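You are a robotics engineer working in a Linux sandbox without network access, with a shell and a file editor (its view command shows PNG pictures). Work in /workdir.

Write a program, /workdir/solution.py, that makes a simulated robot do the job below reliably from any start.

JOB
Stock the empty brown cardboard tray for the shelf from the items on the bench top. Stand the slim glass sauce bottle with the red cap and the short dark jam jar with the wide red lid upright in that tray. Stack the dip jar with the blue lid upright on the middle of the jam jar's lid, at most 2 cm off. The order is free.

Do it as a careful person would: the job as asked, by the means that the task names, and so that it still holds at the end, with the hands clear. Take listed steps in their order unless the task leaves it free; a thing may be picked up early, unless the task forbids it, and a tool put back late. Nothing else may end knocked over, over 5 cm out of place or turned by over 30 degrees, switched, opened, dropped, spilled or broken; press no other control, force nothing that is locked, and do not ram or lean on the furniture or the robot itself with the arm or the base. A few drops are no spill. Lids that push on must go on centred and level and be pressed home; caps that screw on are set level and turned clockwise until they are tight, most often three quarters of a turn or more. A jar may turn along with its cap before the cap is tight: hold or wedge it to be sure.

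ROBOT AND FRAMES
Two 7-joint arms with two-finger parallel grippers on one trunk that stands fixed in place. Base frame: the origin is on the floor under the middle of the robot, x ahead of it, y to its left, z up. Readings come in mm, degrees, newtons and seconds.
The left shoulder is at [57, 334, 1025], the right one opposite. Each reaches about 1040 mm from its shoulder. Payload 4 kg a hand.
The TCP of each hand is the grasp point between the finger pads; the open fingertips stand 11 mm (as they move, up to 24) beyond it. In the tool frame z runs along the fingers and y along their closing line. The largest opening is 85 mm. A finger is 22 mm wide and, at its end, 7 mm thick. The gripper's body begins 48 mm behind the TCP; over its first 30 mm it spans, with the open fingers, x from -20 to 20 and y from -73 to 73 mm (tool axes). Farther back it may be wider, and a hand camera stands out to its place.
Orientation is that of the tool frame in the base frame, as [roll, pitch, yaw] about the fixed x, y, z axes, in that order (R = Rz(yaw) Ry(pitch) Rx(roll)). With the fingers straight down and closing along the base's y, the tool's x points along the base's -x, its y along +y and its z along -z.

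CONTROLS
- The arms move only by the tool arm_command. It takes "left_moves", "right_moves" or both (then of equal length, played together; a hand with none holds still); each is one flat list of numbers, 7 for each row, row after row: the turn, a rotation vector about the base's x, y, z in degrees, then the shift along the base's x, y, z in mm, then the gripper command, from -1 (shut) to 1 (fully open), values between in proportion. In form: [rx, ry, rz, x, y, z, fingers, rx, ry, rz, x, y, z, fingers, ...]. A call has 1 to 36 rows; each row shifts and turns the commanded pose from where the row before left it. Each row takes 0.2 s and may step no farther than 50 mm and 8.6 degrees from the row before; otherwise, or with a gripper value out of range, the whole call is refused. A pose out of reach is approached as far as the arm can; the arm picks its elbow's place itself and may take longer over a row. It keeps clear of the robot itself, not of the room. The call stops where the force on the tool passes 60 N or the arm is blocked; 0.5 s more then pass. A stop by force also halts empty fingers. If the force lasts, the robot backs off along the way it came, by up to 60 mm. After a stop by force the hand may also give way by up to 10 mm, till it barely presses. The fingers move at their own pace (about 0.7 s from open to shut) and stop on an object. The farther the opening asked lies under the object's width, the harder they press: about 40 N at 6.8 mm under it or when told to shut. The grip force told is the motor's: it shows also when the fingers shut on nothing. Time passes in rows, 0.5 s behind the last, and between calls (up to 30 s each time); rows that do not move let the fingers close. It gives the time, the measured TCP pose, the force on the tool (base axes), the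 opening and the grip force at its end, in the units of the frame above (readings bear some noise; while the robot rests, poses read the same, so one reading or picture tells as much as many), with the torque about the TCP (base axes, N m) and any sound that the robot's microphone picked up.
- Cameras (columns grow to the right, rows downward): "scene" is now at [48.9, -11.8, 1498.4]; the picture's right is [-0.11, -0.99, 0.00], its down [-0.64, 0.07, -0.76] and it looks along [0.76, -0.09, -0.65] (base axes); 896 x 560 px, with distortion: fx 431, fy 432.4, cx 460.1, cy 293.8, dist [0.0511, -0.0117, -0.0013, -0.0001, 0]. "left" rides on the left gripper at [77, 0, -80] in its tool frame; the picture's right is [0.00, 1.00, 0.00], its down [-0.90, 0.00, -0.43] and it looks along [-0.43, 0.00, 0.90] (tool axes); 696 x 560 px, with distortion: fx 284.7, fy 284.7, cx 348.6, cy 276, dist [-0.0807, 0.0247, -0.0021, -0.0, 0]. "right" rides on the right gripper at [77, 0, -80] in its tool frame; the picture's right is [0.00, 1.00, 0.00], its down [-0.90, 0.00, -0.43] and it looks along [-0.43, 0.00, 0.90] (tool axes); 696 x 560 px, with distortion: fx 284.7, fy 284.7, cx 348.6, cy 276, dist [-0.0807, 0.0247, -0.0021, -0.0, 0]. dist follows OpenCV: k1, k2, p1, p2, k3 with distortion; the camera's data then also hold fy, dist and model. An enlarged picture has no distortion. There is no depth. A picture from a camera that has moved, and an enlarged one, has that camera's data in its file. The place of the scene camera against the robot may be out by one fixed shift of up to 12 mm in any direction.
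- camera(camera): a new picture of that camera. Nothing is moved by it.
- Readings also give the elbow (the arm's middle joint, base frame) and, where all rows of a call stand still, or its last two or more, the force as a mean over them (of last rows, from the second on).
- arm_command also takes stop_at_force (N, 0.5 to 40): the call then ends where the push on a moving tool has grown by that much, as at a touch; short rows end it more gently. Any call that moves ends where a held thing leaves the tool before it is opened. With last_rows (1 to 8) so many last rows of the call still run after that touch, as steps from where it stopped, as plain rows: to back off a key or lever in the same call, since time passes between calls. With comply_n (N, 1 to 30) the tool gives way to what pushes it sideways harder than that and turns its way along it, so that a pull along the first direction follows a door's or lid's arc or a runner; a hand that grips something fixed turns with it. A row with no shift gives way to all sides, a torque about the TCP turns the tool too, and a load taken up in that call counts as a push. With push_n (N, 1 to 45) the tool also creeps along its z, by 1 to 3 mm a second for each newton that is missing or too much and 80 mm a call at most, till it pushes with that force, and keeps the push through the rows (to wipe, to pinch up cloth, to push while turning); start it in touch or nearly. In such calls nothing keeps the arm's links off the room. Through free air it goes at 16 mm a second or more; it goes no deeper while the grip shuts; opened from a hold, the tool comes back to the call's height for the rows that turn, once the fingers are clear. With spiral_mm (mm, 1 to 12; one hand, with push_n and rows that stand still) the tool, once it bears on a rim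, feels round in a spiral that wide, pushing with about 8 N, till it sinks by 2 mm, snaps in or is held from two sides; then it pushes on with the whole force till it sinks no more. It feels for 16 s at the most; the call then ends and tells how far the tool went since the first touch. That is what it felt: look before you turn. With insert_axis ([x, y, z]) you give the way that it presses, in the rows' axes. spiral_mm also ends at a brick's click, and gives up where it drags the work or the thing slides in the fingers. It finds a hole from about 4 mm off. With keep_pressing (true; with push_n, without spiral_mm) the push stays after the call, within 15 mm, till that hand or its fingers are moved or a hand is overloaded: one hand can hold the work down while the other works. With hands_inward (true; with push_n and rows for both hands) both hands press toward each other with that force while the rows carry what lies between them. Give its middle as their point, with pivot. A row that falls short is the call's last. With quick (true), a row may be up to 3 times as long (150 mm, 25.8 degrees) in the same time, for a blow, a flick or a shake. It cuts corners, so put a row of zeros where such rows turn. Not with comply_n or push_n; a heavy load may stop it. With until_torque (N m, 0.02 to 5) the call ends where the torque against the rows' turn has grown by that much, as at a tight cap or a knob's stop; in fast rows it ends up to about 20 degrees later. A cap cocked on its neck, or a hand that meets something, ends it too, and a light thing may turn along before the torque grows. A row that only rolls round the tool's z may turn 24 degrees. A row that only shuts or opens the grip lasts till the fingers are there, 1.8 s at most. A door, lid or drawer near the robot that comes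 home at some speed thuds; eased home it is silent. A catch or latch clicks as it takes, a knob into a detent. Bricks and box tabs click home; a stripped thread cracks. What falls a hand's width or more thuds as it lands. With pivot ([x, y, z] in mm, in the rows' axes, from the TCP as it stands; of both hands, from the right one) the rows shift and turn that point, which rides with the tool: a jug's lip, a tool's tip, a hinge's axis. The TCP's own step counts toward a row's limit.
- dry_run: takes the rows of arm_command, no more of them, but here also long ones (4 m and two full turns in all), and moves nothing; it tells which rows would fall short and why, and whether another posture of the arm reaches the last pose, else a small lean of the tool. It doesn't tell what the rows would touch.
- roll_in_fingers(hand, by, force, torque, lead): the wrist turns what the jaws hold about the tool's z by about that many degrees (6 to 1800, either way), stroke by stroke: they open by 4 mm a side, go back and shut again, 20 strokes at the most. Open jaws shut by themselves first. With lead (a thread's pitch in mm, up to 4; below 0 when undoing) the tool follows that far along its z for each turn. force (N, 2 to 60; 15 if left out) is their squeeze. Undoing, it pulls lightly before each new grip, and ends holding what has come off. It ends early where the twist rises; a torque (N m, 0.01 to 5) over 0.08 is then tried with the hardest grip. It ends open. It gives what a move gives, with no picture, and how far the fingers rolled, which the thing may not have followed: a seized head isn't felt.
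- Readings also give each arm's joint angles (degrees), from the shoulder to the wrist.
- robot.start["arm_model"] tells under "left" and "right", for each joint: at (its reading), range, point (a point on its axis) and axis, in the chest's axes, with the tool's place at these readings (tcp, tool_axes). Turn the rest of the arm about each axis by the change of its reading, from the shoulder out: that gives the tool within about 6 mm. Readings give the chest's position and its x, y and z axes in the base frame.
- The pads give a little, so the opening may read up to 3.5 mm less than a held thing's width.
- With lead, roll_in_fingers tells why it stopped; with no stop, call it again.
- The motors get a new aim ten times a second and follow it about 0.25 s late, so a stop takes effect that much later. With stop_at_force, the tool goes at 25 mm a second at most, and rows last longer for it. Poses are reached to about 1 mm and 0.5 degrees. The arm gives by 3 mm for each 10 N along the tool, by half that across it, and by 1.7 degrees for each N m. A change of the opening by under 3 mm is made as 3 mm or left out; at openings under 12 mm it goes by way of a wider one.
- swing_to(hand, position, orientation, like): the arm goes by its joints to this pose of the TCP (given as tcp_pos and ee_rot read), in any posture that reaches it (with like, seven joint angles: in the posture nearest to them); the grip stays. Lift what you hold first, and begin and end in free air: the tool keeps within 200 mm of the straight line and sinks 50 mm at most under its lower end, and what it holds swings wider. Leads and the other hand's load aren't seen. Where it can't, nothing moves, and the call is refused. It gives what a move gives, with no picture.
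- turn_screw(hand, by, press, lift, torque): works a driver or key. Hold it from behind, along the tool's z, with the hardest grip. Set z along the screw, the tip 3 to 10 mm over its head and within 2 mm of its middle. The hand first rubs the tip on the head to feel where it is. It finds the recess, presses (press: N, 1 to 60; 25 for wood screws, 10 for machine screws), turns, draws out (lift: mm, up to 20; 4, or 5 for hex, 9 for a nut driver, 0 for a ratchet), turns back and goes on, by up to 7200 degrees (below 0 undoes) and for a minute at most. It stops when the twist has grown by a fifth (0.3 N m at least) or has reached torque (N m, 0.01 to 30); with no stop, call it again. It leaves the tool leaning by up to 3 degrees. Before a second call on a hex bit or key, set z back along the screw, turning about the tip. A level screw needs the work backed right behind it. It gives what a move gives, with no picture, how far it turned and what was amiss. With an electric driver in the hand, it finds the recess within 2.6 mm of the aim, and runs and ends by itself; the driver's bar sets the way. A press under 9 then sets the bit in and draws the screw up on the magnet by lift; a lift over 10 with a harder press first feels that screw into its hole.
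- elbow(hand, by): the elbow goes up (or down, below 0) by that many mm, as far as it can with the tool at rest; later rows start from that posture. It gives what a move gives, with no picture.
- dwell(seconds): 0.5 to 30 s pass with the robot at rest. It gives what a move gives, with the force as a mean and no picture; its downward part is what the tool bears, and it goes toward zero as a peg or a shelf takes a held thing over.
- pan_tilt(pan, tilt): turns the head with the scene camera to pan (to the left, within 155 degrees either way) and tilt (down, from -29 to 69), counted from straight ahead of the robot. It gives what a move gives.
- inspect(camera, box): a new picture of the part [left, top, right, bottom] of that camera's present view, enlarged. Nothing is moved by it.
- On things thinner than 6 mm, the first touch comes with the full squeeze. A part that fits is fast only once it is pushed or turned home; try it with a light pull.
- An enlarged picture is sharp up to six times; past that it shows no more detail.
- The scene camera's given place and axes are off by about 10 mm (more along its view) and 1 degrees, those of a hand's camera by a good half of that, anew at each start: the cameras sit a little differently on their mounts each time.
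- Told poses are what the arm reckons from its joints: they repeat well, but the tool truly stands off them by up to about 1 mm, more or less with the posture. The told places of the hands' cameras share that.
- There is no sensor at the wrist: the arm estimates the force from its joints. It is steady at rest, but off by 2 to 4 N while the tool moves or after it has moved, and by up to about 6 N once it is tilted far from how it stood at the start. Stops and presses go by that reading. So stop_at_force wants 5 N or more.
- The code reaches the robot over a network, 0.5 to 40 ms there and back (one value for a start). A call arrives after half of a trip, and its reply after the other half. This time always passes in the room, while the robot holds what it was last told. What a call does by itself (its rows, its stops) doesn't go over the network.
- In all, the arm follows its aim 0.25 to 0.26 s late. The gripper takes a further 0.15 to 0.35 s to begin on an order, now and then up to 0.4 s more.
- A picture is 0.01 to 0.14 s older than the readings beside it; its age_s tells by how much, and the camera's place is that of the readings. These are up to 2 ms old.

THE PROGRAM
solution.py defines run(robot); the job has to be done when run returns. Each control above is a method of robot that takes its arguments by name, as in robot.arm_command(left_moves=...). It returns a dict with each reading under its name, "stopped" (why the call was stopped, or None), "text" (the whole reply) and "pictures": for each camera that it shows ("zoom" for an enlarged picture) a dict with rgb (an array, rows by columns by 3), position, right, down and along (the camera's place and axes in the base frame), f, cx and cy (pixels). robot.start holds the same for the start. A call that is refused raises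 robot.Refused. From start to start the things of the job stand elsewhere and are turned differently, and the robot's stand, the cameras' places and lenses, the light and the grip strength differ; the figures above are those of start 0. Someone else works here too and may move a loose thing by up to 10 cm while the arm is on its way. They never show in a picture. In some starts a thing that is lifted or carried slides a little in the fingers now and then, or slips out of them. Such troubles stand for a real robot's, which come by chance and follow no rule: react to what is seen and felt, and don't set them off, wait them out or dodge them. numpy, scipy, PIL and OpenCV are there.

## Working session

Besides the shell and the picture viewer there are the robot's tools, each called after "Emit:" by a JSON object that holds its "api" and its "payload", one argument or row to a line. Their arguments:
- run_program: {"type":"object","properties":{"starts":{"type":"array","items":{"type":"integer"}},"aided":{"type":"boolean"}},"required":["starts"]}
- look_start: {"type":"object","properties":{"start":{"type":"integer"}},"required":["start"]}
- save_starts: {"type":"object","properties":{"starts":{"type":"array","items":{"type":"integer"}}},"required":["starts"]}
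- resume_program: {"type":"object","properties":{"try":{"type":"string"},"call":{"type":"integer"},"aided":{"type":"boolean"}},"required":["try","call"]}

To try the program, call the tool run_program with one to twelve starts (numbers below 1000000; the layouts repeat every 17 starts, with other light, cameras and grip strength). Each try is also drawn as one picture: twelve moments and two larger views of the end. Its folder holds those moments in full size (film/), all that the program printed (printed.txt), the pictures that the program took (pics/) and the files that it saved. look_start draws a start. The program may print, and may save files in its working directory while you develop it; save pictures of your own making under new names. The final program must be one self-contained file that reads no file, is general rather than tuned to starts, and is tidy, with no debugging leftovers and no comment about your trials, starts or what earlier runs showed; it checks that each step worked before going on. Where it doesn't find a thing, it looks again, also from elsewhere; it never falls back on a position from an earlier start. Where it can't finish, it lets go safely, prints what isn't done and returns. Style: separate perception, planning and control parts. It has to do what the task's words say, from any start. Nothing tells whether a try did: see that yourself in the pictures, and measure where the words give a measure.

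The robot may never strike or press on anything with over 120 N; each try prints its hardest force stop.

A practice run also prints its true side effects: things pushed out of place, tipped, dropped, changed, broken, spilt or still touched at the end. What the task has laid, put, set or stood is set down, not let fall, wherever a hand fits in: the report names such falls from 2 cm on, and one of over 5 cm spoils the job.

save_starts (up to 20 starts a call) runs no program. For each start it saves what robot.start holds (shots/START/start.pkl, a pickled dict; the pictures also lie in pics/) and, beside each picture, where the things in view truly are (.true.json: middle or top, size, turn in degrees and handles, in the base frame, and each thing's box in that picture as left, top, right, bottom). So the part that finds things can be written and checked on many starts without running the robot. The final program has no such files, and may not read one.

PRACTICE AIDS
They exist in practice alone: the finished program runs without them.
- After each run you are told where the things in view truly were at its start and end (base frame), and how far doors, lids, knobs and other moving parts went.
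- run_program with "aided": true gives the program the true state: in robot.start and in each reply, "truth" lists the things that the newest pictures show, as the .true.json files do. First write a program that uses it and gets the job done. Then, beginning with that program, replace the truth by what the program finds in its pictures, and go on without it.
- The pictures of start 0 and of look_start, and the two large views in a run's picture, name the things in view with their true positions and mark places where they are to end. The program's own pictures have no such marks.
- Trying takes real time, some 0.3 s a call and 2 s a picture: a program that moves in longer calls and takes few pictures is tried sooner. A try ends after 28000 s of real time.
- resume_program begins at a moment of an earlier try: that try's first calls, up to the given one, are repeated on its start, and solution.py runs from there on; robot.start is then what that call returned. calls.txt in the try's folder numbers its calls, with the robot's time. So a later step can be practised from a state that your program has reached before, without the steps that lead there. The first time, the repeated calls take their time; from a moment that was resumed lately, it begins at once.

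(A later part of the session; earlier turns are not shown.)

```bash
cd /workdir && sed -n 960,1428p solution.py
```

```text
def tray_spot(bench, product, origin):
    """Where the product is to stand: the bottle in the far corner on its side, the jam jar near the middle."""
    tray = bench.tray
    span = np.arange(-90.0, 91.0, 5.0)
    places = tray.centre + np.array(list(itertools.product(span, span))) @ tray.axes
    places = places[tray.room(places) > product.radius + 24]
    aside = np.sign(origin[1] - tray.centre[1])
    wish = tray.centre + (np.array([120, 120 * aside, 0]) if product is BOTTLE else 0)
    cost = (np.linalg.norm(places - wish, axis=1) + 3 * crowding(places, bench.others(product), 150)
            + 10 * np.maximum(0, bench.edge_x + 70 - places[:, 0]))
    return places[cost.argmin()]


def free_spot(bench, product, origin, tilt=UPRIGHT):
    """A free place, on the bench top or in the tray, as near to the origin as can be."""
    extent = product.radius if tilt == UPRIGHT else product.height / 2 + 15
    span = np.arange(-240.0, 241.0, 10.0)
    places = np.array([[origin[0] + dx, origin[1] + dy, 0.0] for dx in span for dy in span])
    cost = (np.linalg.norm(places[:, :2] - origin[:2], axis=1)
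            + 5 * crowding(places, bench.others(product), extent + 115)
            + 10 * np.maximum(0, bench.edge_x + extent + 15 - places[:, 0])
            + 10 * np.maximum(0, extent + 25 - np.abs(bench.tray.room(places)))
            + 2 * np.maximum(0, places[:, 0] - origin[0]))
    place = places[cost.argmin()]
    return place + UP * bench.tray.support_z(place)


def turning_spot(bench, product, origin):
    """A place near the bench's front edge on which a fallen product can be laid the other way round."""
    return free_spot(bench, product, np.array([bench.edge_x + 80, origin[1], 0.0]), LYING)


def goal_spot(bench, product, origin):
    if product is not DIP:
        return tray_spot(bench, product, origin)
    if JAM not in bench.items or not in_tray(bench, bench.items[JAM]):
        raise Setback("the jam jar no longer stands in the tray")
    return bench.items[JAM].top


def hemming_in(bench, product):
    """The standing products that leave a hand little room at this one, the highest first."""
    near = [other for other in bench.others(product)
            if not other.fallen and crowding(bench.items[product].spine, [other], 115).any()]
    return [other.product for other in sorted(near, key=lambda other: -other.top_z)]


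def in_tray(bench, item):
    return item.tilt < 5 and item.foot[2] < TRAY_RIM_Z and bench.tray.room(item.foot) > item.product.radius - 8


# ---------------------------------------------------------------- control

OPEN, SHUT = 1.0, -1.0
ROWS_PER_CALL = 36
ELBOW_UP = [0, 15, 0, 105, 0, 25, 0]


class Arm:
    """One arm: turns poses into rows and checks that each move got there."""

    def __init__(self, robot, hand):
        self.robot, self.hand = robot, hand
        self.readings = robot.start
        self.fingers = OPEN

    @property
    def pose(self):
        return Pose(np.array(self.readings[f"{self.hand}_tcp_pos"], float),
                    Rotation.from_euler("xyz", self.readings[f"{self.hand}_ee_rot"], degrees=True))

    @property
    def width(self):
        return self.readings[f"{self.hand}_gripper_width"]

    @property
    def still_row(self):
        return [0, 0, 0, 0, 0, 0, self.fingers]

    def rows_through(self, poses, step):
        rows = []
        for start, end in itertools.pairwise([self.pose, *poses]):
            shift = end.position - start.position
            for count in itertools.count(int(np.ceil(np.linalg.norm(shift) / step)) or 1):
                rotations = turns_between(self.hand, start, end, np.linspace(0, 1, count + 1))
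                turns = (rotations[1:] * rotations[:-1].inv()).as_rotvec(degrees=True)
                if np.linalg.norm(turns, axis=1).max() < 8:
                    break
            rows += [[*turn, *(shift / count), self.fingers] for turn in turns]
        return rows

    def play(self, rows, **options):
        """Run the rows; True where a call was stopped before its end."""
        for first in range(0, len(rows), ROWS_PER_CALL):
            moves = [float(value) for row in rows[first:first + ROWS_PER_CALL] for value in row]
            try:
                self.readings = self.robot.arm_command(**{f"{self.hand}_moves": moves}, **options)
            except self.robot.Refused as refusal:
                raise Setback(f"a move of the {self.hand} arm was refused: {refusal}") from refusal
            if self.readings["stopped"]:
                return True
        return False

    def is_at(self, pose, within=6.0):
        """Whether the tool is within so many mm and degrees of the pose."""
        turn = np.degrees((pose.rotation * self.pose.rotation.inv()).magnitude())
        return max(np.linalg.norm(pose.position - self.pose.position), turn) < within

    def try_move(self, *poses, step=45.0):
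        """Go through the poses and come to rest, so that the next picture is true; True where it got there."""
        return not self.play(self.rows_through(poses, step) + [self.still_row]) and self.is_at(poses[-1])

    def move(self, *poses, step=45.0):
        if not self.try_move(*poses, step=step):
            raise Setback(f"the {self.hand} arm stopped short: {self.readings['stopped'] or 'out of reach'}")

    def roll(self, pose, start, end):
        """Roll about the tool's own axis, between two angles counted from the pose."""
        self.move(*(pose.rolled(angle) for angle in np.linspace(start, end, 1 + int(abs(end - start) / 7.5))[1:]))

    def feel(self, *poses, step, force):
        """Go slowly through the poses; True where something was touched on the way."""
        return self.play(self.rows_through(poses, step), stop_at_force=force)

    def set_fingers(self, fingers):
        self.fingers = fingers
        for _ in range(3):
            if not self.play([self.still_row]) and (fingers == SHUT or self.width > 82):
                return
        raise Setback(f"the {self.hand} fingers don't move as told")

    def swing(self, pose):
        try:
            self.readings = self.robot.swing_to(
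                hand=self.hand, position=pose.position.tolist(),
                orientation=pose.rotation.as_euler("xyz", degrees=True).tolist(), like=ELBOW_UP)
        except self.robot.Refused as refusal:
            raise Setback(f"the {self.hand} arm can't swing there: {refusal}") from refusal

    def rise(self):
        if self.pose.position[2] < TRAVEL_Z - 10:
            clear = raised(self.hand, self.pose, min(self.pose.position[2] + 70, TRAVEL_Z))
            self.try_move(clear, raised(self.hand, self.pose), step=30.0)

    def rest(self):
        """Go up and back to the rest pose: by the joints from afar, or where a straight move doesn't get there."""
        pose = rest_pose(self.hand)
        if not self.is_at(pose):
            self.rise()
            if self.readings is self.robot.start or not self.try_move(pose):
                self.swing(pose)


# ---------------------------------------------------------------- the job

MAX_ROUNDS = 22
MAX_ATTEMPTS = 9
HOVER_GAP = 40.0
STACK_TOLERANCE = 12.0


class Transfer:
    """One product taken up from where it is and stood on its place, with a look at each stage."""

    def __init__(self, eyes, arms, product, goal):
        self.eyes, self.bench, self.arms = eyes, eyes.bench, arms
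        self.product, self.goal = product, goal
        self.planned = self.grip = self.choose_spot = self.tilt = self.origin = self.arm = None
        self.hold = self.first_hold = self.first_fit = self.last_fit = None

    def run(self):
        self.approach()
        self.take()
        try:
            self.deliver()
        except Setback:
            self.give_up()
            raise

    def locate(self):
        """Look round; returns the product and whether the hand's own camera sees it."""
        suspects = [self.product] if self.bench.items[self.product].fallen else []
        sightings = self.eyes.update(self.eyes.look_round(), suspects=suspects).get(self.product)
        if not sightings:
            raise Setback(f"the {self.product.name} is no longer in sight")
        under_hand = any(s.view.camera == self.arm.hand and s.match > 0.55 for s in sightings)
        return self.bench.items[self.product], under_hand

    def plan(self, hands):
        """Choose the grip and where to set the product down; False where none of the hands can do it.

        A fallen item that can't be stood up from where it lies is first laid down nearer and turned.
        """
        self.planned = item = self.bench.items[self.product]
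        hands = [hand for hand in hands if hand in self.eyes.calibrated or not item.fallen]
        ways = [(self.goal, UPRIGHT), (free_spot, UPRIGHT), (turning_spot, LYING)]
        for self.choose_spot, self.tilt in ways if item.fallen else ways[:1]:
            spot = self.choose_spot(self.bench, self.product, item.base)
            self.grip = plan_grip(self.bench, self.product, spot, self.tilt, hands)
            if self.grip:
                return True
        return False

    def calibrate_hand(self):
        """Roll the hand over the product, so that its camera's mount shows in the pictures."""
        arm, hand = self.arm, self.arm.hand
        views = [self.eyes.look(hand)]
        self.eyes.update(views)
        lid = self.bench.items[self.product].lid
        z = 90 + max(item.top_z for item in self.bench.items.values() if gap(item.lid, lid) < 250)
        pose = raised(hand, Pose(lid, arm.pose.rotation), z)
        arm.move(raised(hand, pose, max(z, TRAVEL_Z)), pose)
        for start, end in itertools.pairwise((0, -60, 60, 0)):
            arm.roll(pose, start, end)
            views.append(self.eyes.look(hand))
        if not self.eyes.calibrate(views, self.product):
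            raise Setback(f"the {hand} camera's pictures of the {self.product.name} don't agree")
        self.eyes.calibrated.add(hand)

    def approach(self):
        """Bring the open fingers down on both sides of the product, following it if it is moved."""
        hand = self.grip.hand
        self.arm = arm = self.arms[hand]
        arm.move(raised(hand, self.grip.on(self.planned)))
        if hand not in self.eyes.calibrated:
            self.calibrate_hand()
        for _ in range(8):
            item, under_hand = self.locate()
            blocked = np.isinf(self.grip.tightness(item, Obstacles(self.bench, *around(self.product, item.base))))
            if (blocked or gap(item.foot, self.planned.foot) > 15) and not self.plan([hand]):
                raise Setback(f"the {hand} hand can't take the {self.product.name} where it is now")
            way_in = self.grip.way_in(item)
            hover = raised(hand, way_in[0].slid_to_height(item.top_z + HOVER_GAP), item.top_z + HOVER_GAP)
            if not arm.is_at(hover, 7.0 if item.fallen else 3.5):
                if not arm.is_at(raised(hand, hover, arm.pose.position[2]), 20):
                    arm.rise()
                    arm.move(raised(hand, hover))
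                arm.move(hover, step=30)
            elif under_hand:
                arm.feel(*way_in, step=5, force=9)
                if arm.is_at(way_in[-1], 4) and self.is_between_fingers(item):
                    return
                arm.move(hover, step=20)
        raise Setback(f"the fingers didn't get round the {self.product.name}")

    def is_between_fingers(self, item):
        """Look once more; from so near, the pictures tell where the lid is but not how the item lies."""
        lid = np.append(self.locate()[0].lid[:2], item.lid[2])
        item = self.bench.items[self.product] = replace(item, lid=lid)
        miss = self.arm.pose.rotation.inv().apply(item.at_depth(self.grip.depth) - self.arm.pose.position)
        return (np.abs(miss) < [11, 47 - self.product.radius, 12]).all()

    def grips_firmly(self):
        return abs(self.arm.width - self.grip.width(self.product)) < 4.5

    def take(self):
        arm, product = self.arm, self.product
        item = self.bench.items.pop(product)
        self.origin = item.base
        arm.set_fingers(SHUT)
        hold = item.seen_from(arm.pose).centred()
        fitted, match = fit_held(self.eyes.look(arm.hand), hold, arm.pose)
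        if not self.grips_firmly() or match < 0.5:
            raise Setback(f"the fingers shut to {arm.width:.0f} mm, not on the {product.name}")
        leaning = product is not BOTTLE and item.fallen and item.tilt < 70
        misjudged = leaning and match > 0.7 and angle_between(fitted.axis, hold.axis) > 10
        self.hold = self.first_hold = fitted.centred() if misjudged else hold
        self.first_fit = self.last_fit = fitted

    def check_hold(self, view):
        """See that the product is still in the fingers, and how far it has slid or turned there."""
        if self.arm.width < 2 * self.product.lid_radius - 12:
            self.hold = None
            raise Setback(f"the {self.product.name} slipped out of the fingers")
        fitted, match = fit_held(view, self.last_fit, self.arm.pose)
        if match < 0.35:
            raise Setback(f"the {self.product.name} doesn't show in the fingers")
        self.last_fit = fitted
        self.hold = hold_after_slide(self.first_hold, self.first_fit, fitted)
        if not self.grips_firmly():
            raise Setback(f"the {self.product.name} is slipping out of the fingers")

    def look_round(self):
        views = self.eyes.look_round()
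        self.check_hold(next(view for view in views if view.camera == self.arm.hand))
        self.eyes.update(views, self.hold.carried_to(self.arm.pose))

    def deliver(self):
        """Carry the product in legs, looking after each, and set it down."""
        arm, spot, misses = self.arm, None, 0
        for _ in range(16):
            wanted = self.choose_spot(self.bench, self.product, self.origin)
            if spot is None or np.linalg.norm(wanted - spot) > (2 if wanted[2] > TRAY_RIM_Z else 12):
                spot = wanted
            release = plan_release(self.bench, arm.hand, self.hold, spot, self.tilt)
            above = release.at_height(arm.pose.position[2])
            if above.position[2] > release.position[2] + 8 and arm.is_at(above, 4):
                if self.set_down(release, spot):
                    return
                misses += 1
                if misses == 3:
                    break
                arm.move(arm.pose.at_height(above.position[2]), step=20)
            else:
                route = plan_route(self.bench, arm.hand, self.hold, arm.pose, release)
                arm.move(*next_leg(route, self.hold, arm.pose), step=35)
            self.look_round()
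        raise Setback(f"the {self.product.name} couldn't be set down on its place")

    def set_down(self, release, spot):
        """Lower until the touch; let go only where the product then rests on the spot as it should."""
        arm = self.arm
        touched = (arm.feel(release.shifted(UP * 10), step=5, force=8)
                   or arm.feel(release.shifted(UP * -9), step=2, force=6))
        self.check_hold(self.eyes.look(arm.hand))
        item = self.hold.carried_to(arm.pose)
        off_spot = abs(item.bottom_z - spot[2]) > 7 or gap(item.base, spot) > 9
        if not touched or off_spot or abs(item.tilt - self.tilt) > 5:
            return False
        arm.set_fingers(OPEN)
        self.hold = None
        rested = item if item.fallen else Item.resting(self.product, item.foot, spot[2])
        self.bench.items[self.product] = replace(rested, doubt=3.0)
        self.back_off(item)
        self.eyes.update([self.eyes.look(arm.hand)])
        return True

    def back_off(self, item):
        """Draw the open fingers away from the item: backward where it reaches up to the hand, then up."""
        pose = self.arm.pose
        if self.grip.lean > 45:
            pose = pose.shifted(pose.rotation.apply(UP * -25))
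        self.arm.move(pose, raised(self.arm.hand, pose, item.top_z + HOVER_GAP + 10), step=20)

    def give_up(self):
        """Set what is still held on the nearest free place, or at least lower it onto what is under it."""
        try:
            if self.hold:
                self.arm.set_fingers(SHUT)
                self.look_round()
                self.origin = self.hold.carried_to(self.arm.pose).base
                self.choose_spot = partial(free_spot, tilt=self.tilt)
                self.deliver()
        except Setback:
            if self.hold:
                drop = max(self.hold.carried_to(self.arm.pose).bottom_z - BENCH_Z + 5, 0.0)
                self.arm.feel(self.arm.pose.shifted(UP * -drop), step=4, force=8)


class Job:
    """Looks at the bench, does the next transfer that is still wanted, and looks again."""

    def __init__(self, robot):
        self.robot = robot
        self.eyes = Eyes(robot)
        self.bench = self.eyes.bench
        self.arms = {hand: Arm(robot, hand) for hand in SIDES}
        self.set_by_hand = set()
        self.attempts = dict.fromkeys(PRODUCTS, 0)
        self.seen = {}

    def withdraw(self):
        for arm in self.arms.values():
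            if arm.fingers != OPEN or arm.width < 82:
                arm.set_fingers(OPEN)
        for arm in self.arms.values():
            arm.rest()

    def uncovered(self):
        return [product for product in PRODUCTS if product is not JAM or not self.stacked()]

    def missing(self):
        return [product for product in self.uncovered() if product not in self.seen]

    def survey(self):
        """Look from the rest poses, and from elsewhere for whatever doesn't show."""
        self.withdraw()
        views = self.eyes.look_round()
        self.seen = self.eyes.update(views, suspects=self.uncovered())
        if self.eyes.calibrate(views) and self.eyes.calibrated:
            self.eyes.calibrated.add("scene")
        for hand, arm in self.arms.items():
            for pose in lookout_poses(hand):
                if self.missing() or self.bench.tray is None:
                    arm.move(pose)
                    self.seen.update(self.eyes.update(self.eyes.look_round(), suspects=self.missing()))
            arm.rest()
        for product in self.missing():
            self.bench.items.pop(product, None)
        if self.bench.tray and self.bench.edge_x is None:
            self.bench.edge_x = find_edge(views) or self.bench.tray.centre[0] - TRAY_HALF[1]

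    def stacked(self):
        """Whether the dip jar is seen on top of the jam jar."""
        dip, jam = self.bench.items.get(DIP), self.bench.items.get(JAM)
        if dip is None or jam is None or DIP not in self.seen:
            return False
        return dip.bottom_z > TRAY_RIM_Z and gap(dip.lid, jam.lid) < 2 * JAM.lid_radius

    def stack_offset(self):
        """How far the dip jar is off the jam jar's middle, by views that show both where there are any."""
        offsets = [dip.item.lid - jam.item.lid for dip in self.seen[DIP] for jam in self.seen.get(JAM, [])
                   if dip.view is jam.view]
        offsets.append(self.bench.items[DIP].lid - self.bench.items[JAM].lid)
        return gap(np.median(offsets, axis=0), UP)

    def done(self, product):
        if product not in self.set_by_hand or product not in self.bench.items:
            return False
        if product is DIP:
            return self.done(JAM) and self.stacked() and self.stack_offset() < STACK_TOLERANCE
        return in_tray(self.bench, self.bench.items[product])

    def steps_toward(self, product):
        """What could be moved to get this product nearer to its place, and how to choose the spot, best first."""
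        if product is JAM and self.stacked():
            return [(DIP, free_spot)]
        waiting = product is DIP and not self.done(JAM)
        if waiting and not self.bench.items[DIP].fallen:
            return []
        make_room = [(other, free_spot) for other in hemming_in(self.bench, product)]
        return [(product, free_spot if waiting else goal_spot), *make_room]

    def next_transfer(self):
        """The first useful transfer that a hand can do, or None; what has fallen comes first."""
        items = self.bench.items
        wanted = [product for product in PRODUCTS if self.bench.tray and product in items
                  and self.attempts[product] < MAX_ATTEMPTS and not self.done(product)]
        for product in sorted(wanted, key=lambda p: not items[p].fallen):
            for step in self.steps_toward(product):
                transfer = Transfer(self.eyes, self.arms, *step)
                if transfer.plan(self.arms):
                    self.attempts[product] += 1
                    return transfer
        return None

    def run(self):
        self.robot.pan_tilt(pan=0, tilt=48)
        for _ in range(MAX_ROUNDS):
            try:
                self.survey()
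                transfer = self.next_transfer()
                if transfer is None:
                    return
                self.set_by_hand.discard(transfer.product)
                transfer.run()
                self.set_by_hand.add(transfer.product)
            except Setback as setback:
                print(f"Looking again: {setback}.")
        self.survey()

    def report(self):
        wanted = {BOTTLE: "upright in the tray", JAM: "upright in the tray", DIP: "stacked on the jam jar in the tray"}
        undone = [f"the {product.name} is not {wanted[product]}" for product in PRODUCTS if not self.done(product)]
        if undone:
            print("Not done: " + "; ".join(undone) + ".")
        else:
            print("Done: the bottle and the jam jar stand in the tray, and the dip jar stands on the jam jar, "
                  f"{self.stack_offset():.0f} mm off its middle.")


def run(robot):
    job = Job(robot)
    try:
        job.run()
    except Setback as setback:
        print(f"Stopping: {setback}.")
    job.report()
```

Emit:
{"api": "run_program", "payload": {
  "starts": [3000,3001,3002,3003,3004,3005,3006,3007,3008,3009,3010,3011],
  "aided": false
}}

```text
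start 3000: the program ran to its end; ended at 125 s after 125 calls; force stops 0; side effects: none; picture: runs/024_start3000/film.png
truly, at the start (base frame, mm): red chilli sauce bottle middle [652.0, -248.0, 857.0], turned 105.0 degrees; delivery tray top [697.0, -45.0, 764.0], turned -100.0 degrees; small jam jar middle [703.0, 173.0, 809.0], turned 92.0 degrees; mint dip jar middle [690.0, -455.0, 810.0], turned -98.0 degrees; small jam lid middle [703.0, 173.0, 855.0], turned 92.0 degrees; red chilli sauce cap middle [652.0, -248.0, 948.0], turned 105.0 degrees; cardboard delivery tray middle [697.0, -45.0, 782.0], turned -100.0 degrees
truly, at the end (base frame, mm): red chilli sauce bottle middle [727.0, -140.0, 861.0], turned 113.0 degrees; delivery tray top [697.0, -45.0, 764.0], turned -100.0 degrees; small jam jar middle [687.0, 2.0, 813.0], turned 78.0 degrees; mint dip jar middle [685.0, 2.0, 915.0], turned -53.0 degrees; small jam lid middle [687.0, 2.0, 859.0], turned 78.0 degrees; red chilli sauce cap middle [727.0, -140.0, 952.0], turned 113.0 degrees
truly, parts that move: left stock cupboard door turns from 0 (shut) to 108 (open) degrees: 0 at the start, 0 to 0 on the way, 0 at the end; right stock cupboard door turns from 0 (shut) to 108 (open) degrees: 0 at the start, 0 to 0 on the way, 0 at the end
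Done: the bottle and the jam jar stand in the tray, and the dip jar stands on the jam jar, 3 mm off its middle.

start 3001: the program ran to its end; ended at 125 s after 129 calls; force stops 0; side effects: none; picture: runs/024_start3001/film.png
truly, at the start (base frame, mm): red chilli sauce bottle middle [578.0, -374.0, 857.0], turned -71.0 degrees; delivery tray top [700.0, 0.0, 764.0], turned -90.0 degrees; small jam jar middle [738.0, 212.0, 809.0], turned 97.0 degrees; mint dip jar middle [611.0, -457.0, 810.0], turned 179.0 degrees; small jam lid middle [738.0, 212.0, 855.0], turned 97.0 degrees; red chilli sauce cap middle [578.0, -374.0, 948.0], turned -71.0 degrees; mint dip lid middle [611.0, -457.0, 854.0], turned 179.0 degrees
truly, at the end (base frame, mm): red chilli sauce bottle middle [749.0, -87.0, 861.0], turned -45.0 degrees; delivery tray top [700.0, 0.0, 764.0], turned -90.0 degrees; small jam jar middle [678.0, 44.0, 813.0], turned 82.0 degrees; mint dip jar middle [679.0, 47.0, 915.0], turned -137.0 degrees; small jam lid middle [678.0, 44.0, 859.0], turned 82.0 degrees; mint dip lid middle [679.0, 47.0, 960.0], turned -137.0 degrees; red chilli sauce cap middle [749.0, -87.0, 952.0], turned -45.0 degrees
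truly, parts that move: relish carton front flap turns from 0 (shut) to 150 (open) degrees: -0 at the start, -0 to -0 on the way, -0 at the end; clear key slides from 0 (shut) to 3 (open) mm: -0 at the start, -0 to -0 on the way, -0 at the end; power switch slides from 0 (shut) to 10 (open) mm: 10 at the start, 10 to 10 on the way, 10 at the end; print key slides from 0 (shut) to 3 (open) mm: -0 at the start, -0 to -0 on the way, -0 at the end; left stock cupboard door turns from 0 (shut) to 108 (open) degrees: 0 at the start, 0 to 0 on the way, 0 at the end; check scale tare button slides from 0 (shut) to 2 (open) mm: -0 at the start, -0 to -0 on the way, -0 at the end; right stock cupboard door turns from 0 (shut) to 108 (open) degrees: 0 at the start, 0 to 0 on the way, 0 at the end
Done: the bottle and the jam jar stand in the tray, and the dip jar stands on the jam jar, 3 mm off its middle.

start 3002: the program ran to its end; ended at 123 s after 129 calls; force stops 0; side effects: none; picture: runs/024_start3002/film.png
truly, at the start (base frame, mm): red chilli sauce bottle middle [664.0, -401.0, 857.0], turned -157.0 degrees; delivery tray top [750.0, 50.0, 764.0], turned -90.0 degrees; small jam jar middle [766.0, 267.0, 809.0], turned 114.0 degrees; mint dip jar middle [749.0, -327.0, 810.0], turned -8.0 degrees; small jam lid middle [766.0, 267.0, 855.0], turned 114.0 degrees; red chilli sauce cap middle [664.0, -401.0, 948.0], turned -157.0 degrees; mint dip lid middle [749.0, -327.0, 854.0], turned -8.0 degrees
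truly, at the end (base frame, mm): red chilli sauce bottle middle [800.0, -37.0, 861.0], turned -128.0 degrees; delivery tray top [750.0, 50.0, 764.0], turned -90.0 degrees; small jam jar middle [728.0, 96.0, 813.0], turned 99.0 degrees; mint dip jar middle [728.0, 97.0, 915.0], turned 24.0 degrees; small jam lid middle [728.0, 96.0, 859.0], turned 99.0 degrees; mint dip lid middle [728.0, 97.0, 960.0], turned 24.0 degrees
truly, parts that move: relish carton front flap turns from 0 (shut) to 150 (open) degrees: -0 at the start, -0 to -0 on the way, -0 at the end; clear key slides from 0 (shut) to 3 (open) mm: -0 at the start, -0 to -0 on the way, -0 at the end; power switch slides from 0 (shut) to 10 (open) mm: 10 at the start, 10 to 10 on the way, 10 at the end; print key slides from 0 (shut) to 3 (open) mm: -0 at the start, -0 to -0 on the way, -0 at the end; left stock cupboard door turns from 0 (shut) to 108 (open) degrees: 0 at the start, 0 to 0 on the way, 0 at the end; spray bottle trigger turns from 0 (shut) to 20 (open) degrees: -0 at the start, -0 to -0 on the way, -0 at the end; right stock cupboard door turns from 0 (shut) to 108 (open) degrees: 0 at the start, 0 to 0 on the way, 0 at the end
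Done: the bottle and the jam jar stand in the tray, and the dip jar stands on the jam jar, 2 mm off its middle.

start 3003: the program ran to its end; ended at 126 s after 129 calls; force stops 0; side effects: none; picture: runs/024_start3003/film.png
truly, at the start (base frame, mm): red chilli sauce bottle middle [839.0, -276.0, 857.0], turned 146.0 degrees; delivery tray top [613.0, 40.0, 764.0], turned 93.0 degrees; small jam jar middle [713.0, 253.0, 809.0], turned 11.0 degrees; mint dip jar middle [648.0, -350.0, 810.0], turned 14.0 degrees; small jam lid middle [713.0, 253.0, 855.0], turned 11.0 degrees; mint dip lid middle [648.0, -350.0, 854.0], turned 14.0 degrees; cardboard delivery tray middle [613.0, 40.0, 782.0], turned 93.0 degrees
truly, at the end (base frame, mm): red chilli sauce bottle middle [665.0, -54.0, 861.0], turned 166.0 degrees; delivery tray top [613.0, 40.0, 764.0], turned 93.0 degrees; small jam jar middle [604.0, 85.0, 813.0], turned -7.0 degrees; mint dip jar middle [604.0, 85.0, 915.0], turned 53.0 degrees; small jam lid middle [604.0, 85.0, 859.0], turned -7.0 degrees; mint dip lid middle [604.0, 85.0, 960.0], turned 53.0 degrees; red chilli sauce cap middle [665.0, -54.0, 952.0], turned 166.0 degrees; microfibre cloth middle [829.0, -399.0, 773.0], its own corners [[839.0, -330.0, 763.0], [908.0, -427.0, 774.0], [835.0, -513.0, 778.0], [715.0, -352.0, 763.0]], 56% lying open
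truly, parts that move: relish carton front flap turns from 0 (shut) to 150 (open) degrees: -0 at the start, -0 to -0 on the way, -0 at the end; spray bottle trigger turns from 0 (shut) to 20 (open) degrees: -0 at the start, -0 to -0 on the way, -0 at the end; relish carton back flap turns from 0 (shut) to 150 (open) degrees: -0 at the start, -0 to -0 on the way, -0 at the end; relish carton right flap turns from 0 (shut) to 150 (open) degrees: -0 at the start, -0 to -0 on the way, -0 at the end; clear key slides from 0 (shut) to 3 (open) mm: -0 at the start, -0 to -0 on the way, -0 at the end; print key slides from 0 (shut) to 3 (open) mm: -0 at the start, -0 to -0 on the way, -0 at the end; power switch slides from 0 (shut) to 10 (open) mm: 10 at the start, 10 to 10 on the way, 10 at the end; check scale tare button slides from 0 (shut) to 2 (open) mm: -0 at the start, -0 to -0 on the way, -0 at the end
Done: the bottle and the jam jar stand in the tray, and the dip jar stands on the jam jar, 2 mm off its middle.

start 3004: the program ran to its end; ended at 127 s after 129 calls; force stops 0; side effects: none; picture: runs/024_start3004/film.png
truly, at the start (base frame, mm): red chilli sauce bottle middle [666.0, -315.0, 857.0], turned 79.0 degrees; delivery tray top [588.0, 39.0, 764.0], turned 96.0 degrees; small jam jar middle [565.0, 269.0, 809.0], turned 66.0 degrees; mint dip jar middle [599.0, -407.0, 810.0], turned 18.0 degrees; small jam lid middle [565.0, 269.0, 855.0], turned 66.0 degrees; cardboard delivery tray middle [588.0, 39.0, 782.0], turned 96.0 degrees; mint dip lid middle [599.0, -407.0, 854.0], turned 18.0 degrees
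truly, at the end (base frame, mm): red chilli sauce bottle middle [649.0, -51.0, 861.0], turned 103.0 degrees; delivery tray top [588.0, 39.0, 764.0], turned 96.0 degrees; small jam jar middle [586.0, 84.0, 813.0], turned 50.0 degrees; mint dip jar middle [585.0, 85.0, 915.0], turned 64.0 degrees; small jam lid middle [586.0, 84.0, 859.0], turned 50.0 degrees; mint dip lid middle [585.0, 85.0, 960.0], turned 64.0 degrees; red chilli sauce cap middle [649.0, -51.0, 952.0], turned 103.0 degrees
truly, parts that move: spray bottle trigger turns from 0 (shut) to 20 (open) degrees: -0 at the start, -0 to -0 on the way, -0 at the end; relish carton front flap turns from 0 (shut) to 150 (open) degrees: -0 at the start, -0 to -0 on the way, -0 at the end; left stock cupboard door turns from 0 (shut) to 108 (open) degrees: 0 at the start, 0 to 0 on the way, 0 at the end; right stock cupboard door turns from 0 (shut) to 108 (open) degrees: 0 at the start, 0 to 0 on the way, 0 at the end
Done: the bottle and the jam jar stand in the tray, and the dip jar stands on the jam jar, 2 mm off its middle.

start 3005: the program ran to its end; ended at 130 s after 129 calls; force stops 0; side effects: none; picture: runs/024_start3005/film.png
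truly, at the start (base frame, mm): red chilli sauce bottle middle [722.0, -327.0, 857.0], turned 37.0 degrees; delivery tray top [642.0, 21.0, 764.0], turned -89.0 degrees; small jam jar middle [615.0, 276.0, 809.0], turned -82.0 degrees; mint dip jar middle [599.0, -462.0, 810.0], turned 95.0 degrees; small jam lid middle [615.0, 276.0, 855.0], turned -82.0 degrees; mint dip lid middle [599.0, -462.0, 854.0], turned 95.0 degrees; cardboard delivery tray middle [642.0, 21.0, 782.0], turned -89.0 degrees
truly, at the end (base frame, mm): red chilli sauce bottle middle [688.0, -73.0, 861.0], turned 59.0 degrees; delivery tray top [642.0, 21.0, 764.0], turned -90.0 degrees; small jam jar middle [624.0, 61.0, 813.0], turned -102.0 degrees; mint dip jar middle [625.0, 62.0, 915.0], turned 142.0 degrees; small jam lid middle [624.0, 61.0, 859.0], turned -102.0 degrees; mint dip lid middle [625.0, 62.0, 960.0], turned 142.0 degrees; red chilli sauce cap middle [688.0, -73.0, 952.0], turned 59.0 degrees
truly, parts that move: spray bottle trigger turns from 0 (shut) to 20 (open) degrees: -0 at the start, -0 to -0 on the way, -0 at the end; relish carton front flap turns from 0 (shut) to 150 (open) degrees: -0 at the start, -0 to -0 on the way, -0 at the end; relish carton right flap turns from 0 (shut) to 150 (open) degrees: -0 at the start, -0 to -0 on the way, -0 at the end; power switch slides from 0 (shut) to 10 (open) mm: 10 at the start, 10 to 10 on the way, 10 at the end; clear key slides from 0 (shut) to 3 (open) mm: -0 at the start, -0 to -0 on the way, -0 at the end; left stock cupboard door turns from 0 (shut) to 108 (open) degrees: 0 at the start, 0 to 0 on the way, 0 at the end; right stock cupboard door turns from 0 (shut) to 108 (open) degrees: 0 at the start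, 0 to 0 on the way, 0 at the end
Done: the bottle and the jam jar stand in the tray, and the dip jar stands on the jam jar, 1 mm off its middle.

start 3006: the program ran to its end; ended at 134 s after 133 calls; force stops 0; side effects: none; picture: runs/024_start3006/film.png
truly, at the start (base frame, mm): red chilli sauce bottle middle [652.0, -211.0, 857.0], turned -134.0 degrees; delivery tray top [639.0, 84.0, 764.0], turned 80.0 degrees; small jam jar middle [728.0, 419.0, 809.0], turned -128.0 degrees; mint dip jar middle [633.0, -359.0, 810.0], turned -85.0 degrees; small jam lid middle [728.0, 419.0, 855.0], turned -128.0 degrees; mint dip lid middle [633.0, -359.0, 854.0], turned -85.0 degrees
truly, at the end (base frame, mm): red chilli sauce bottle middle [669.0, -11.0, 861.0], turned -118.0 degrees; delivery tray top [639.0, 84.0, 764.0], turned 80.0 degrees; small jam jar middle [629.0, 133.0, 813.0], turned -155.0 degrees; mint dip jar middle [629.0, 134.0, 915.0], turned -43.0 degrees; small jam lid middle [629.0, 133.0, 859.0], turned -155.0 degrees; mint dip lid middle [629.0, 134.0, 960.0], turned -43.0 degrees
truly, parts that move: clear key slides from 0 (shut) to 3 (open) mm: -0 at the start, -0 to -0 on the way, -0 at the end; power switch slides from 0 (shut) to 10 (open) mm: 10 at the start, 10 to 10 on the way, 10 at the end; print key slides from 0 (shut) to 3 (open) mm: -0 at the start, -0 to -0 on the way, -0 at the end; left stock cupboard door turns from 0 (shut) to 108 (open) degrees: 0 at the start, 0 to 0 on the way, 0 at the end; right stock cupboard door turns from 0 (shut) to 108 (open) degrees: 0 at the start, 0 to 0 on the way, 0 at the end
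Done: the bottle and the jam jar stand in the tray, and the dip jar stands on the jam jar, 1 mm off its middle.

start 3007: the program ran to its end; ended at 133 s after 133 calls; force stops 0; side effects: none; picture: runs/024_start3007/film.png
truly, at the start (base frame, mm): red chilli sauce bottle middle [680.0, -491.0, 857.0], turned -145.0 degrees; delivery tray top [686.0, 31.0, 764.0], turned -92.0 degrees; small jam jar middle [729.0, 343.0, 809.0], turned -165.0 degrees; mint dip jar middle [582.0, -418.0, 810.0], turned 118.0 degrees; small jam lid middle [729.0, 343.0, 855.0], turned -165.0 degrees; mint dip lid middle [582.0, -418.0, 854.0], turned 118.0 degrees; red chilli sauce cap middle [680.0, -491.0, 948.0], turned -145.0 degrees; cardboard delivery tray middle [686.0, 31.0, 782.0], turned -92.0 degrees
truly, at the end (base frame, mm): red chilli sauce bottle middle [728.0, -58.0, 861.0], turned -108.0 degrees; delivery tray top [686.0, 31.0, 764.0], turned -92.0 degrees; small jam jar middle [672.0, 81.0, 813.0], turned 172.0 degrees; mint dip jar middle [670.0, 81.0, 915.0], turned 161.0 degrees; small jam lid middle [672.0, 81.0, 859.0], turned 172.0 degrees; mint dip lid middle [670.0, 81.0, 960.0], turned 161.0 degrees; red chilli sauce cap middle [728.0, -58.0, 952.0], turned -108.0 degrees
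truly, parts that move: spray bottle trigger turns from 0 (shut) to 20 (open) degrees: -0 at the start, -0 to -0 on the way, -0 at the end; relish carton front flap turns from 0 (shut) to 150 (open) degrees: -0 at the start, -0 to -0 on the way, -0 at the end; clear key slides from 0 (shut) to 3 (open) mm: -0 at the start, -0 to -0 on the way, -0 at the end; power switch slides from 0 (shut) to 10 (open) mm: 10 at the start, 10 to 10 on the way, 10 at the end; print key slides from 0 (shut) to 3 (open) mm: -0 at the start, -0 to -0 on the way, -0 at the end; left stock cupboard door turns from 0 (shut) to 108 (open) degrees: 0 at the start, 0 to 0 on the way, 0 at the end; right stock cupboard door turns from 0 (shut) to 108 (open) degrees: 0 at the start, 0 to 0 on the way, 0 at the end
Done: the bottle and the jam jar stand in the tray, and the dip jar stands on the jam jar, 2 mm off its middle.

start 3008: the program ran to its end; ended at 122 s after 125 calls; force stops 0; side effects: none; picture: runs/024_start3008/film.png
truly, at the start (base frame, mm): red chilli sauce bottle middle [622.0, -189.0, 857.0], turned -55.0 degrees; delivery tray top [650.0, 50.0, 764.0], turned -90.0 degrees; small jam jar middle [570.0, 287.0, 809.0], turned -32.0 degrees; mint dip jar middle [564.0, -301.0, 810.0], turned -45.0 degrees; small jam lid middle [570.0, 287.0, 855.0], turned -32.0 degrees; red chilli sauce cap middle [622.0, -189.0, 948.0], turned -55.0 degrees; mint dip lid middle [564.0, -301.0, 854.0], turned -45.0 degrees; cardboard delivery tray middle [650.0, 50.0, 782.0], turned -90.0 degrees
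truly, at the end (base frame, mm): red chilli sauce bottle middle [695.0, -40.0, 861.0], turned -44.0 degrees; delivery tray top [650.0, 50.0, 764.0], turned -90.0 degrees; small jam jar middle [630.0, 95.0, 813.0], turned -49.0 degrees; mint dip jar middle [630.0, 97.0, 915.0], turned -10.0 degrees; small jam lid middle [630.0, 95.0, 859.0], turned -49.0 degrees; mint dip lid middle [630.0, 97.0, 960.0], turned -10.0 degrees; red chilli sauce cap middle [695.0, -40.0, 952.0], turned -44.0 degrees
truly, parts that move: relish carton front flap turns from 0 (shut) to 150 (open) degrees: -0 at the start, -0 to -0 on the way, -0 at the end; left stock cupboard door turns from 0 (shut) to 108 (open) degrees: 0 at the start, 0 to 0 on the way, 0 at the end; right stock cupboard door turns from 0 (shut) to 108 (open) degrees: 0 at the start, 0 to 0 on the way, 0 at the end
Done: the bottle and the jam jar stand in the tray, and the dip jar stands on the jam jar, 1 mm off its middle.

start 3009: the program ran to its end; ended at 127 s after 125 calls; force stops 0; side effects: none; picture: runs/024_start3009/film.png
truly, at the start (base frame, mm): red chilli sauce bottle middle [553.0, -138.0, 857.0], turned 137.0 degrees; delivery tray top [602.0, 68.0, 764.0], turned -85.0 degrees; small jam jar middle [654.0, 337.0, 809.0], turned 147.0 degrees; mint dip jar middle [713.0, -261.0, 810.0], turned 117.0 degrees; small jam lid middle [654.0, 337.0, 855.0], turned 147.0 degrees; red chilli sauce cap middle [553.0, -138.0, 948.0], turned 137.0 degrees; mint dip lid middle [713.0, -261.0, 854.0], turned 117.0 degrees; cardboard delivery tray middle [602.0, 68.0, 782.0], turned -85.0 degrees
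truly, at the end (base frame, mm): red chilli sauce bottle middle [655.0, -20.0, 861.0], turned 145.0 degrees; delivery tray top [602.0, 68.0, 764.0], turned -85.0 degrees; small jam jar middle [586.0, 110.0, 813.0], turned 124.0 degrees; mint dip jar middle [583.0, 112.0, 915.0], turned 150.0 degrees; small jam lid middle [586.0, 110.0, 859.0], turned 124.0 degrees; mint dip lid middle [583.0, 112.0, 960.0], turned 150.0 degrees; red chilli sauce cap middle [655.0, -20.0, 952.0], turned 145.0 degrees; microfibre cloth middle [829.0, -399.0, 773.0], its own corners [[839.0, -330.0, 763.0], [908.0, -427.0, 774.0], [835.0, -513.0, 778.0], [715.0, -352.0, 763.0]], 56% lying open
truly, parts that move: relish carton front flap turns from 0 (shut) to 150 (open) degrees: -0 at the start, -0 to -0 on the way, -0 at the end; clear key slides from 0 (shut) to 3 (open) mm: -0 at the start, -0 to -0 on the way, -0 at the end; power switch slides from 0 (shut) to 10 (open) mm: 10 at the start, 10 to 10 on the way, 10 at the end; print key slides from 0 (shut) to 3 (open) mm: -0 at the start, -0 to -0 on the way, -0 at the end; left stock cupboard door turns from 0 (shut) to 108 (open) degrees: 0 at the start, 0 to 0 on the way, 0 at the end; spray bottle trigger turns from 0 (shut) to 20 (open) degrees: -0 at the start, -0 to -0 on the way, -0 at the end; right stock cupboard door turns from 0 (shut) to 108 (open) degrees: 0 at the start, 0 to 0 on the way, 0 at the end
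Done: the bottle and the jam jar stand in the tray, and the dip jar stands on the jam jar, 3 mm off its middle.

start 3010: the program ran to its end; ended at 129 s after 129 calls; force stops 0; side effects: none; picture: runs/024_start3010/film.png
truly, at the start (base frame, mm): red chilli sauce bottle middle [769.0, -216.0, 857.0], turned -73.0 degrees; delivery tray top [709.0, 64.0, 764.0], turned -89.0 degrees; small jam jar middle [683.0, 387.0, 809.0], turned -162.0 degrees; mint dip jar middle [629.0, -320.0, 810.0], turned 105.0 degrees; small jam lid middle [683.0, 387.0, 855.0], turned -162.0 degrees
truly, at the end (base frame, mm): red chilli sauce bottle middle [763.0, -26.0, 861.0], turned -59.0 degrees; delivery tray top [709.0, 64.0, 764.0], turned -89.0 degrees; small jam jar middle [689.0, 102.0, 813.0], turned 172.0 degrees; mint dip jar middle [688.0, 103.0, 915.0], turned 138.0 degrees; small jam lid middle [689.0, 102.0, 859.0], turned 172.0 degrees; mint dip lid middle [688.0, 103.0, 960.0], turned 138.0 degrees
truly, parts that move: relish carton front flap turns from 0 (shut) to 150 (open) degrees: -0 at the start, -0 to -0 on the way, -0 at the end; spray bottle trigger turns from 0 (shut) to 20 (open) degrees: -0 at the start, -0 to -0 on the way, -0 at the end; power switch slides from 0 (shut) to 10 (open) mm: 10 at the start, 10 to 10 on the way, 10 at the end; clear key slides from 0 (shut) to 3 (open) mm: -0 at the start, -0 to -0 on the way, -0 at the end; print key slides from 0 (shut) to 3 (open) mm: -0 at the start, -0 to -0 on the way, -0 at the end; left stock cupboard door turns from 0 (shut) to 108 (open) degrees: 0 at the start, 0 to 0 on the way, 0 at the end; right stock cupboard door turns from 0 (shut) to 108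 (open) degrees: 0 at the start, 0 to 0 on the way, 0 at the end
Done: the bottle and the jam jar stand in the tray, and the dip jar stands on the jam jar, 1 mm off its middle.

start 3011: the program ran to its end; ended at 129 s after 133 calls; force stops 0; side effects: none; picture: runs/024_start3011/film.png
truly, at the start (base frame, mm): red chilli sauce bottle middle [706.0, -438.0, 857.0], turned 64.0 degrees; delivery tray top [659.0, 111.0, 764.0], turned 0.0 degrees; small jam jar middle [705.0, 325.0, 809.0], turned -15.0 degrees; mint dip jar middle [590.0, -270.0, 810.0], turned -33.0 degrees; small jam lid middle [705.0, 325.0, 855.0], turned -15.0 degrees; mint dip lid middle [590.0, -270.0, 854.0], turned -33.0 degrees; red chilli sauce cap middle [706.0, -438.0, 948.0], turned 64.0 degrees; cardboard delivery tray middle [659.0, 111.0, 782.0], turned 0.0 degrees
truly, at the end (base frame, mm): red chilli sauce bottle middle [753.0, 73.0, 861.0], turned 103.0 degrees; delivery tray top [659.0, 111.0, 764.0], turned 0.0 degrees; small jam jar middle [644.0, 146.0, 813.0], turned -32.0 degrees; mint dip jar middle [649.0, 152.0, 915.0], turned -2.0 degrees; small jam lid middle [644.0, 146.0, 859.0], turned -32.0 degrees; mint dip lid middle [649.0, 152.0, 960.0], turned -2.0 degrees; red chilli sauce cap middle [753.0, 73.0, 952.0], turned 103.0 degrees
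truly, parts that move: spray bottle trigger turns from 0 (shut) to 20 (open) degrees: -0 at the start, -0 to -0 on the way, -0 at the end; relish carton front flap turns from 0 (shut) to 150 (open) degrees: -0 at the start, -0 to -0 on the way, -0 at the end; clear key slides from 0 (shut) to 3 (open) mm: -0 at the start, -0 to -0 on the way, -0 at the end; power switch slides from 0 (shut) to 10 (open) mm: 10 at the start, 10 to 10 on the way, 10 at the end; print key slides from 0 (shut) to 3 (open) mm: -0 at the start, -0 to -0 on the way, -0 at the end; left stock cupboard door turns from 0 (shut) to 108 (open) degrees: 0 at the start, 0 to 0 on the way, 0 at the end; right stock cupboard door turns from 0 (shut) to 108 (open) degrees: 0 at the start, 0 to 0 on the way, 0 at the end
Done: the bottle and the jam jar stand in the tray, and the dip jar stands on the jam jar, 8 mm off its middle.
```

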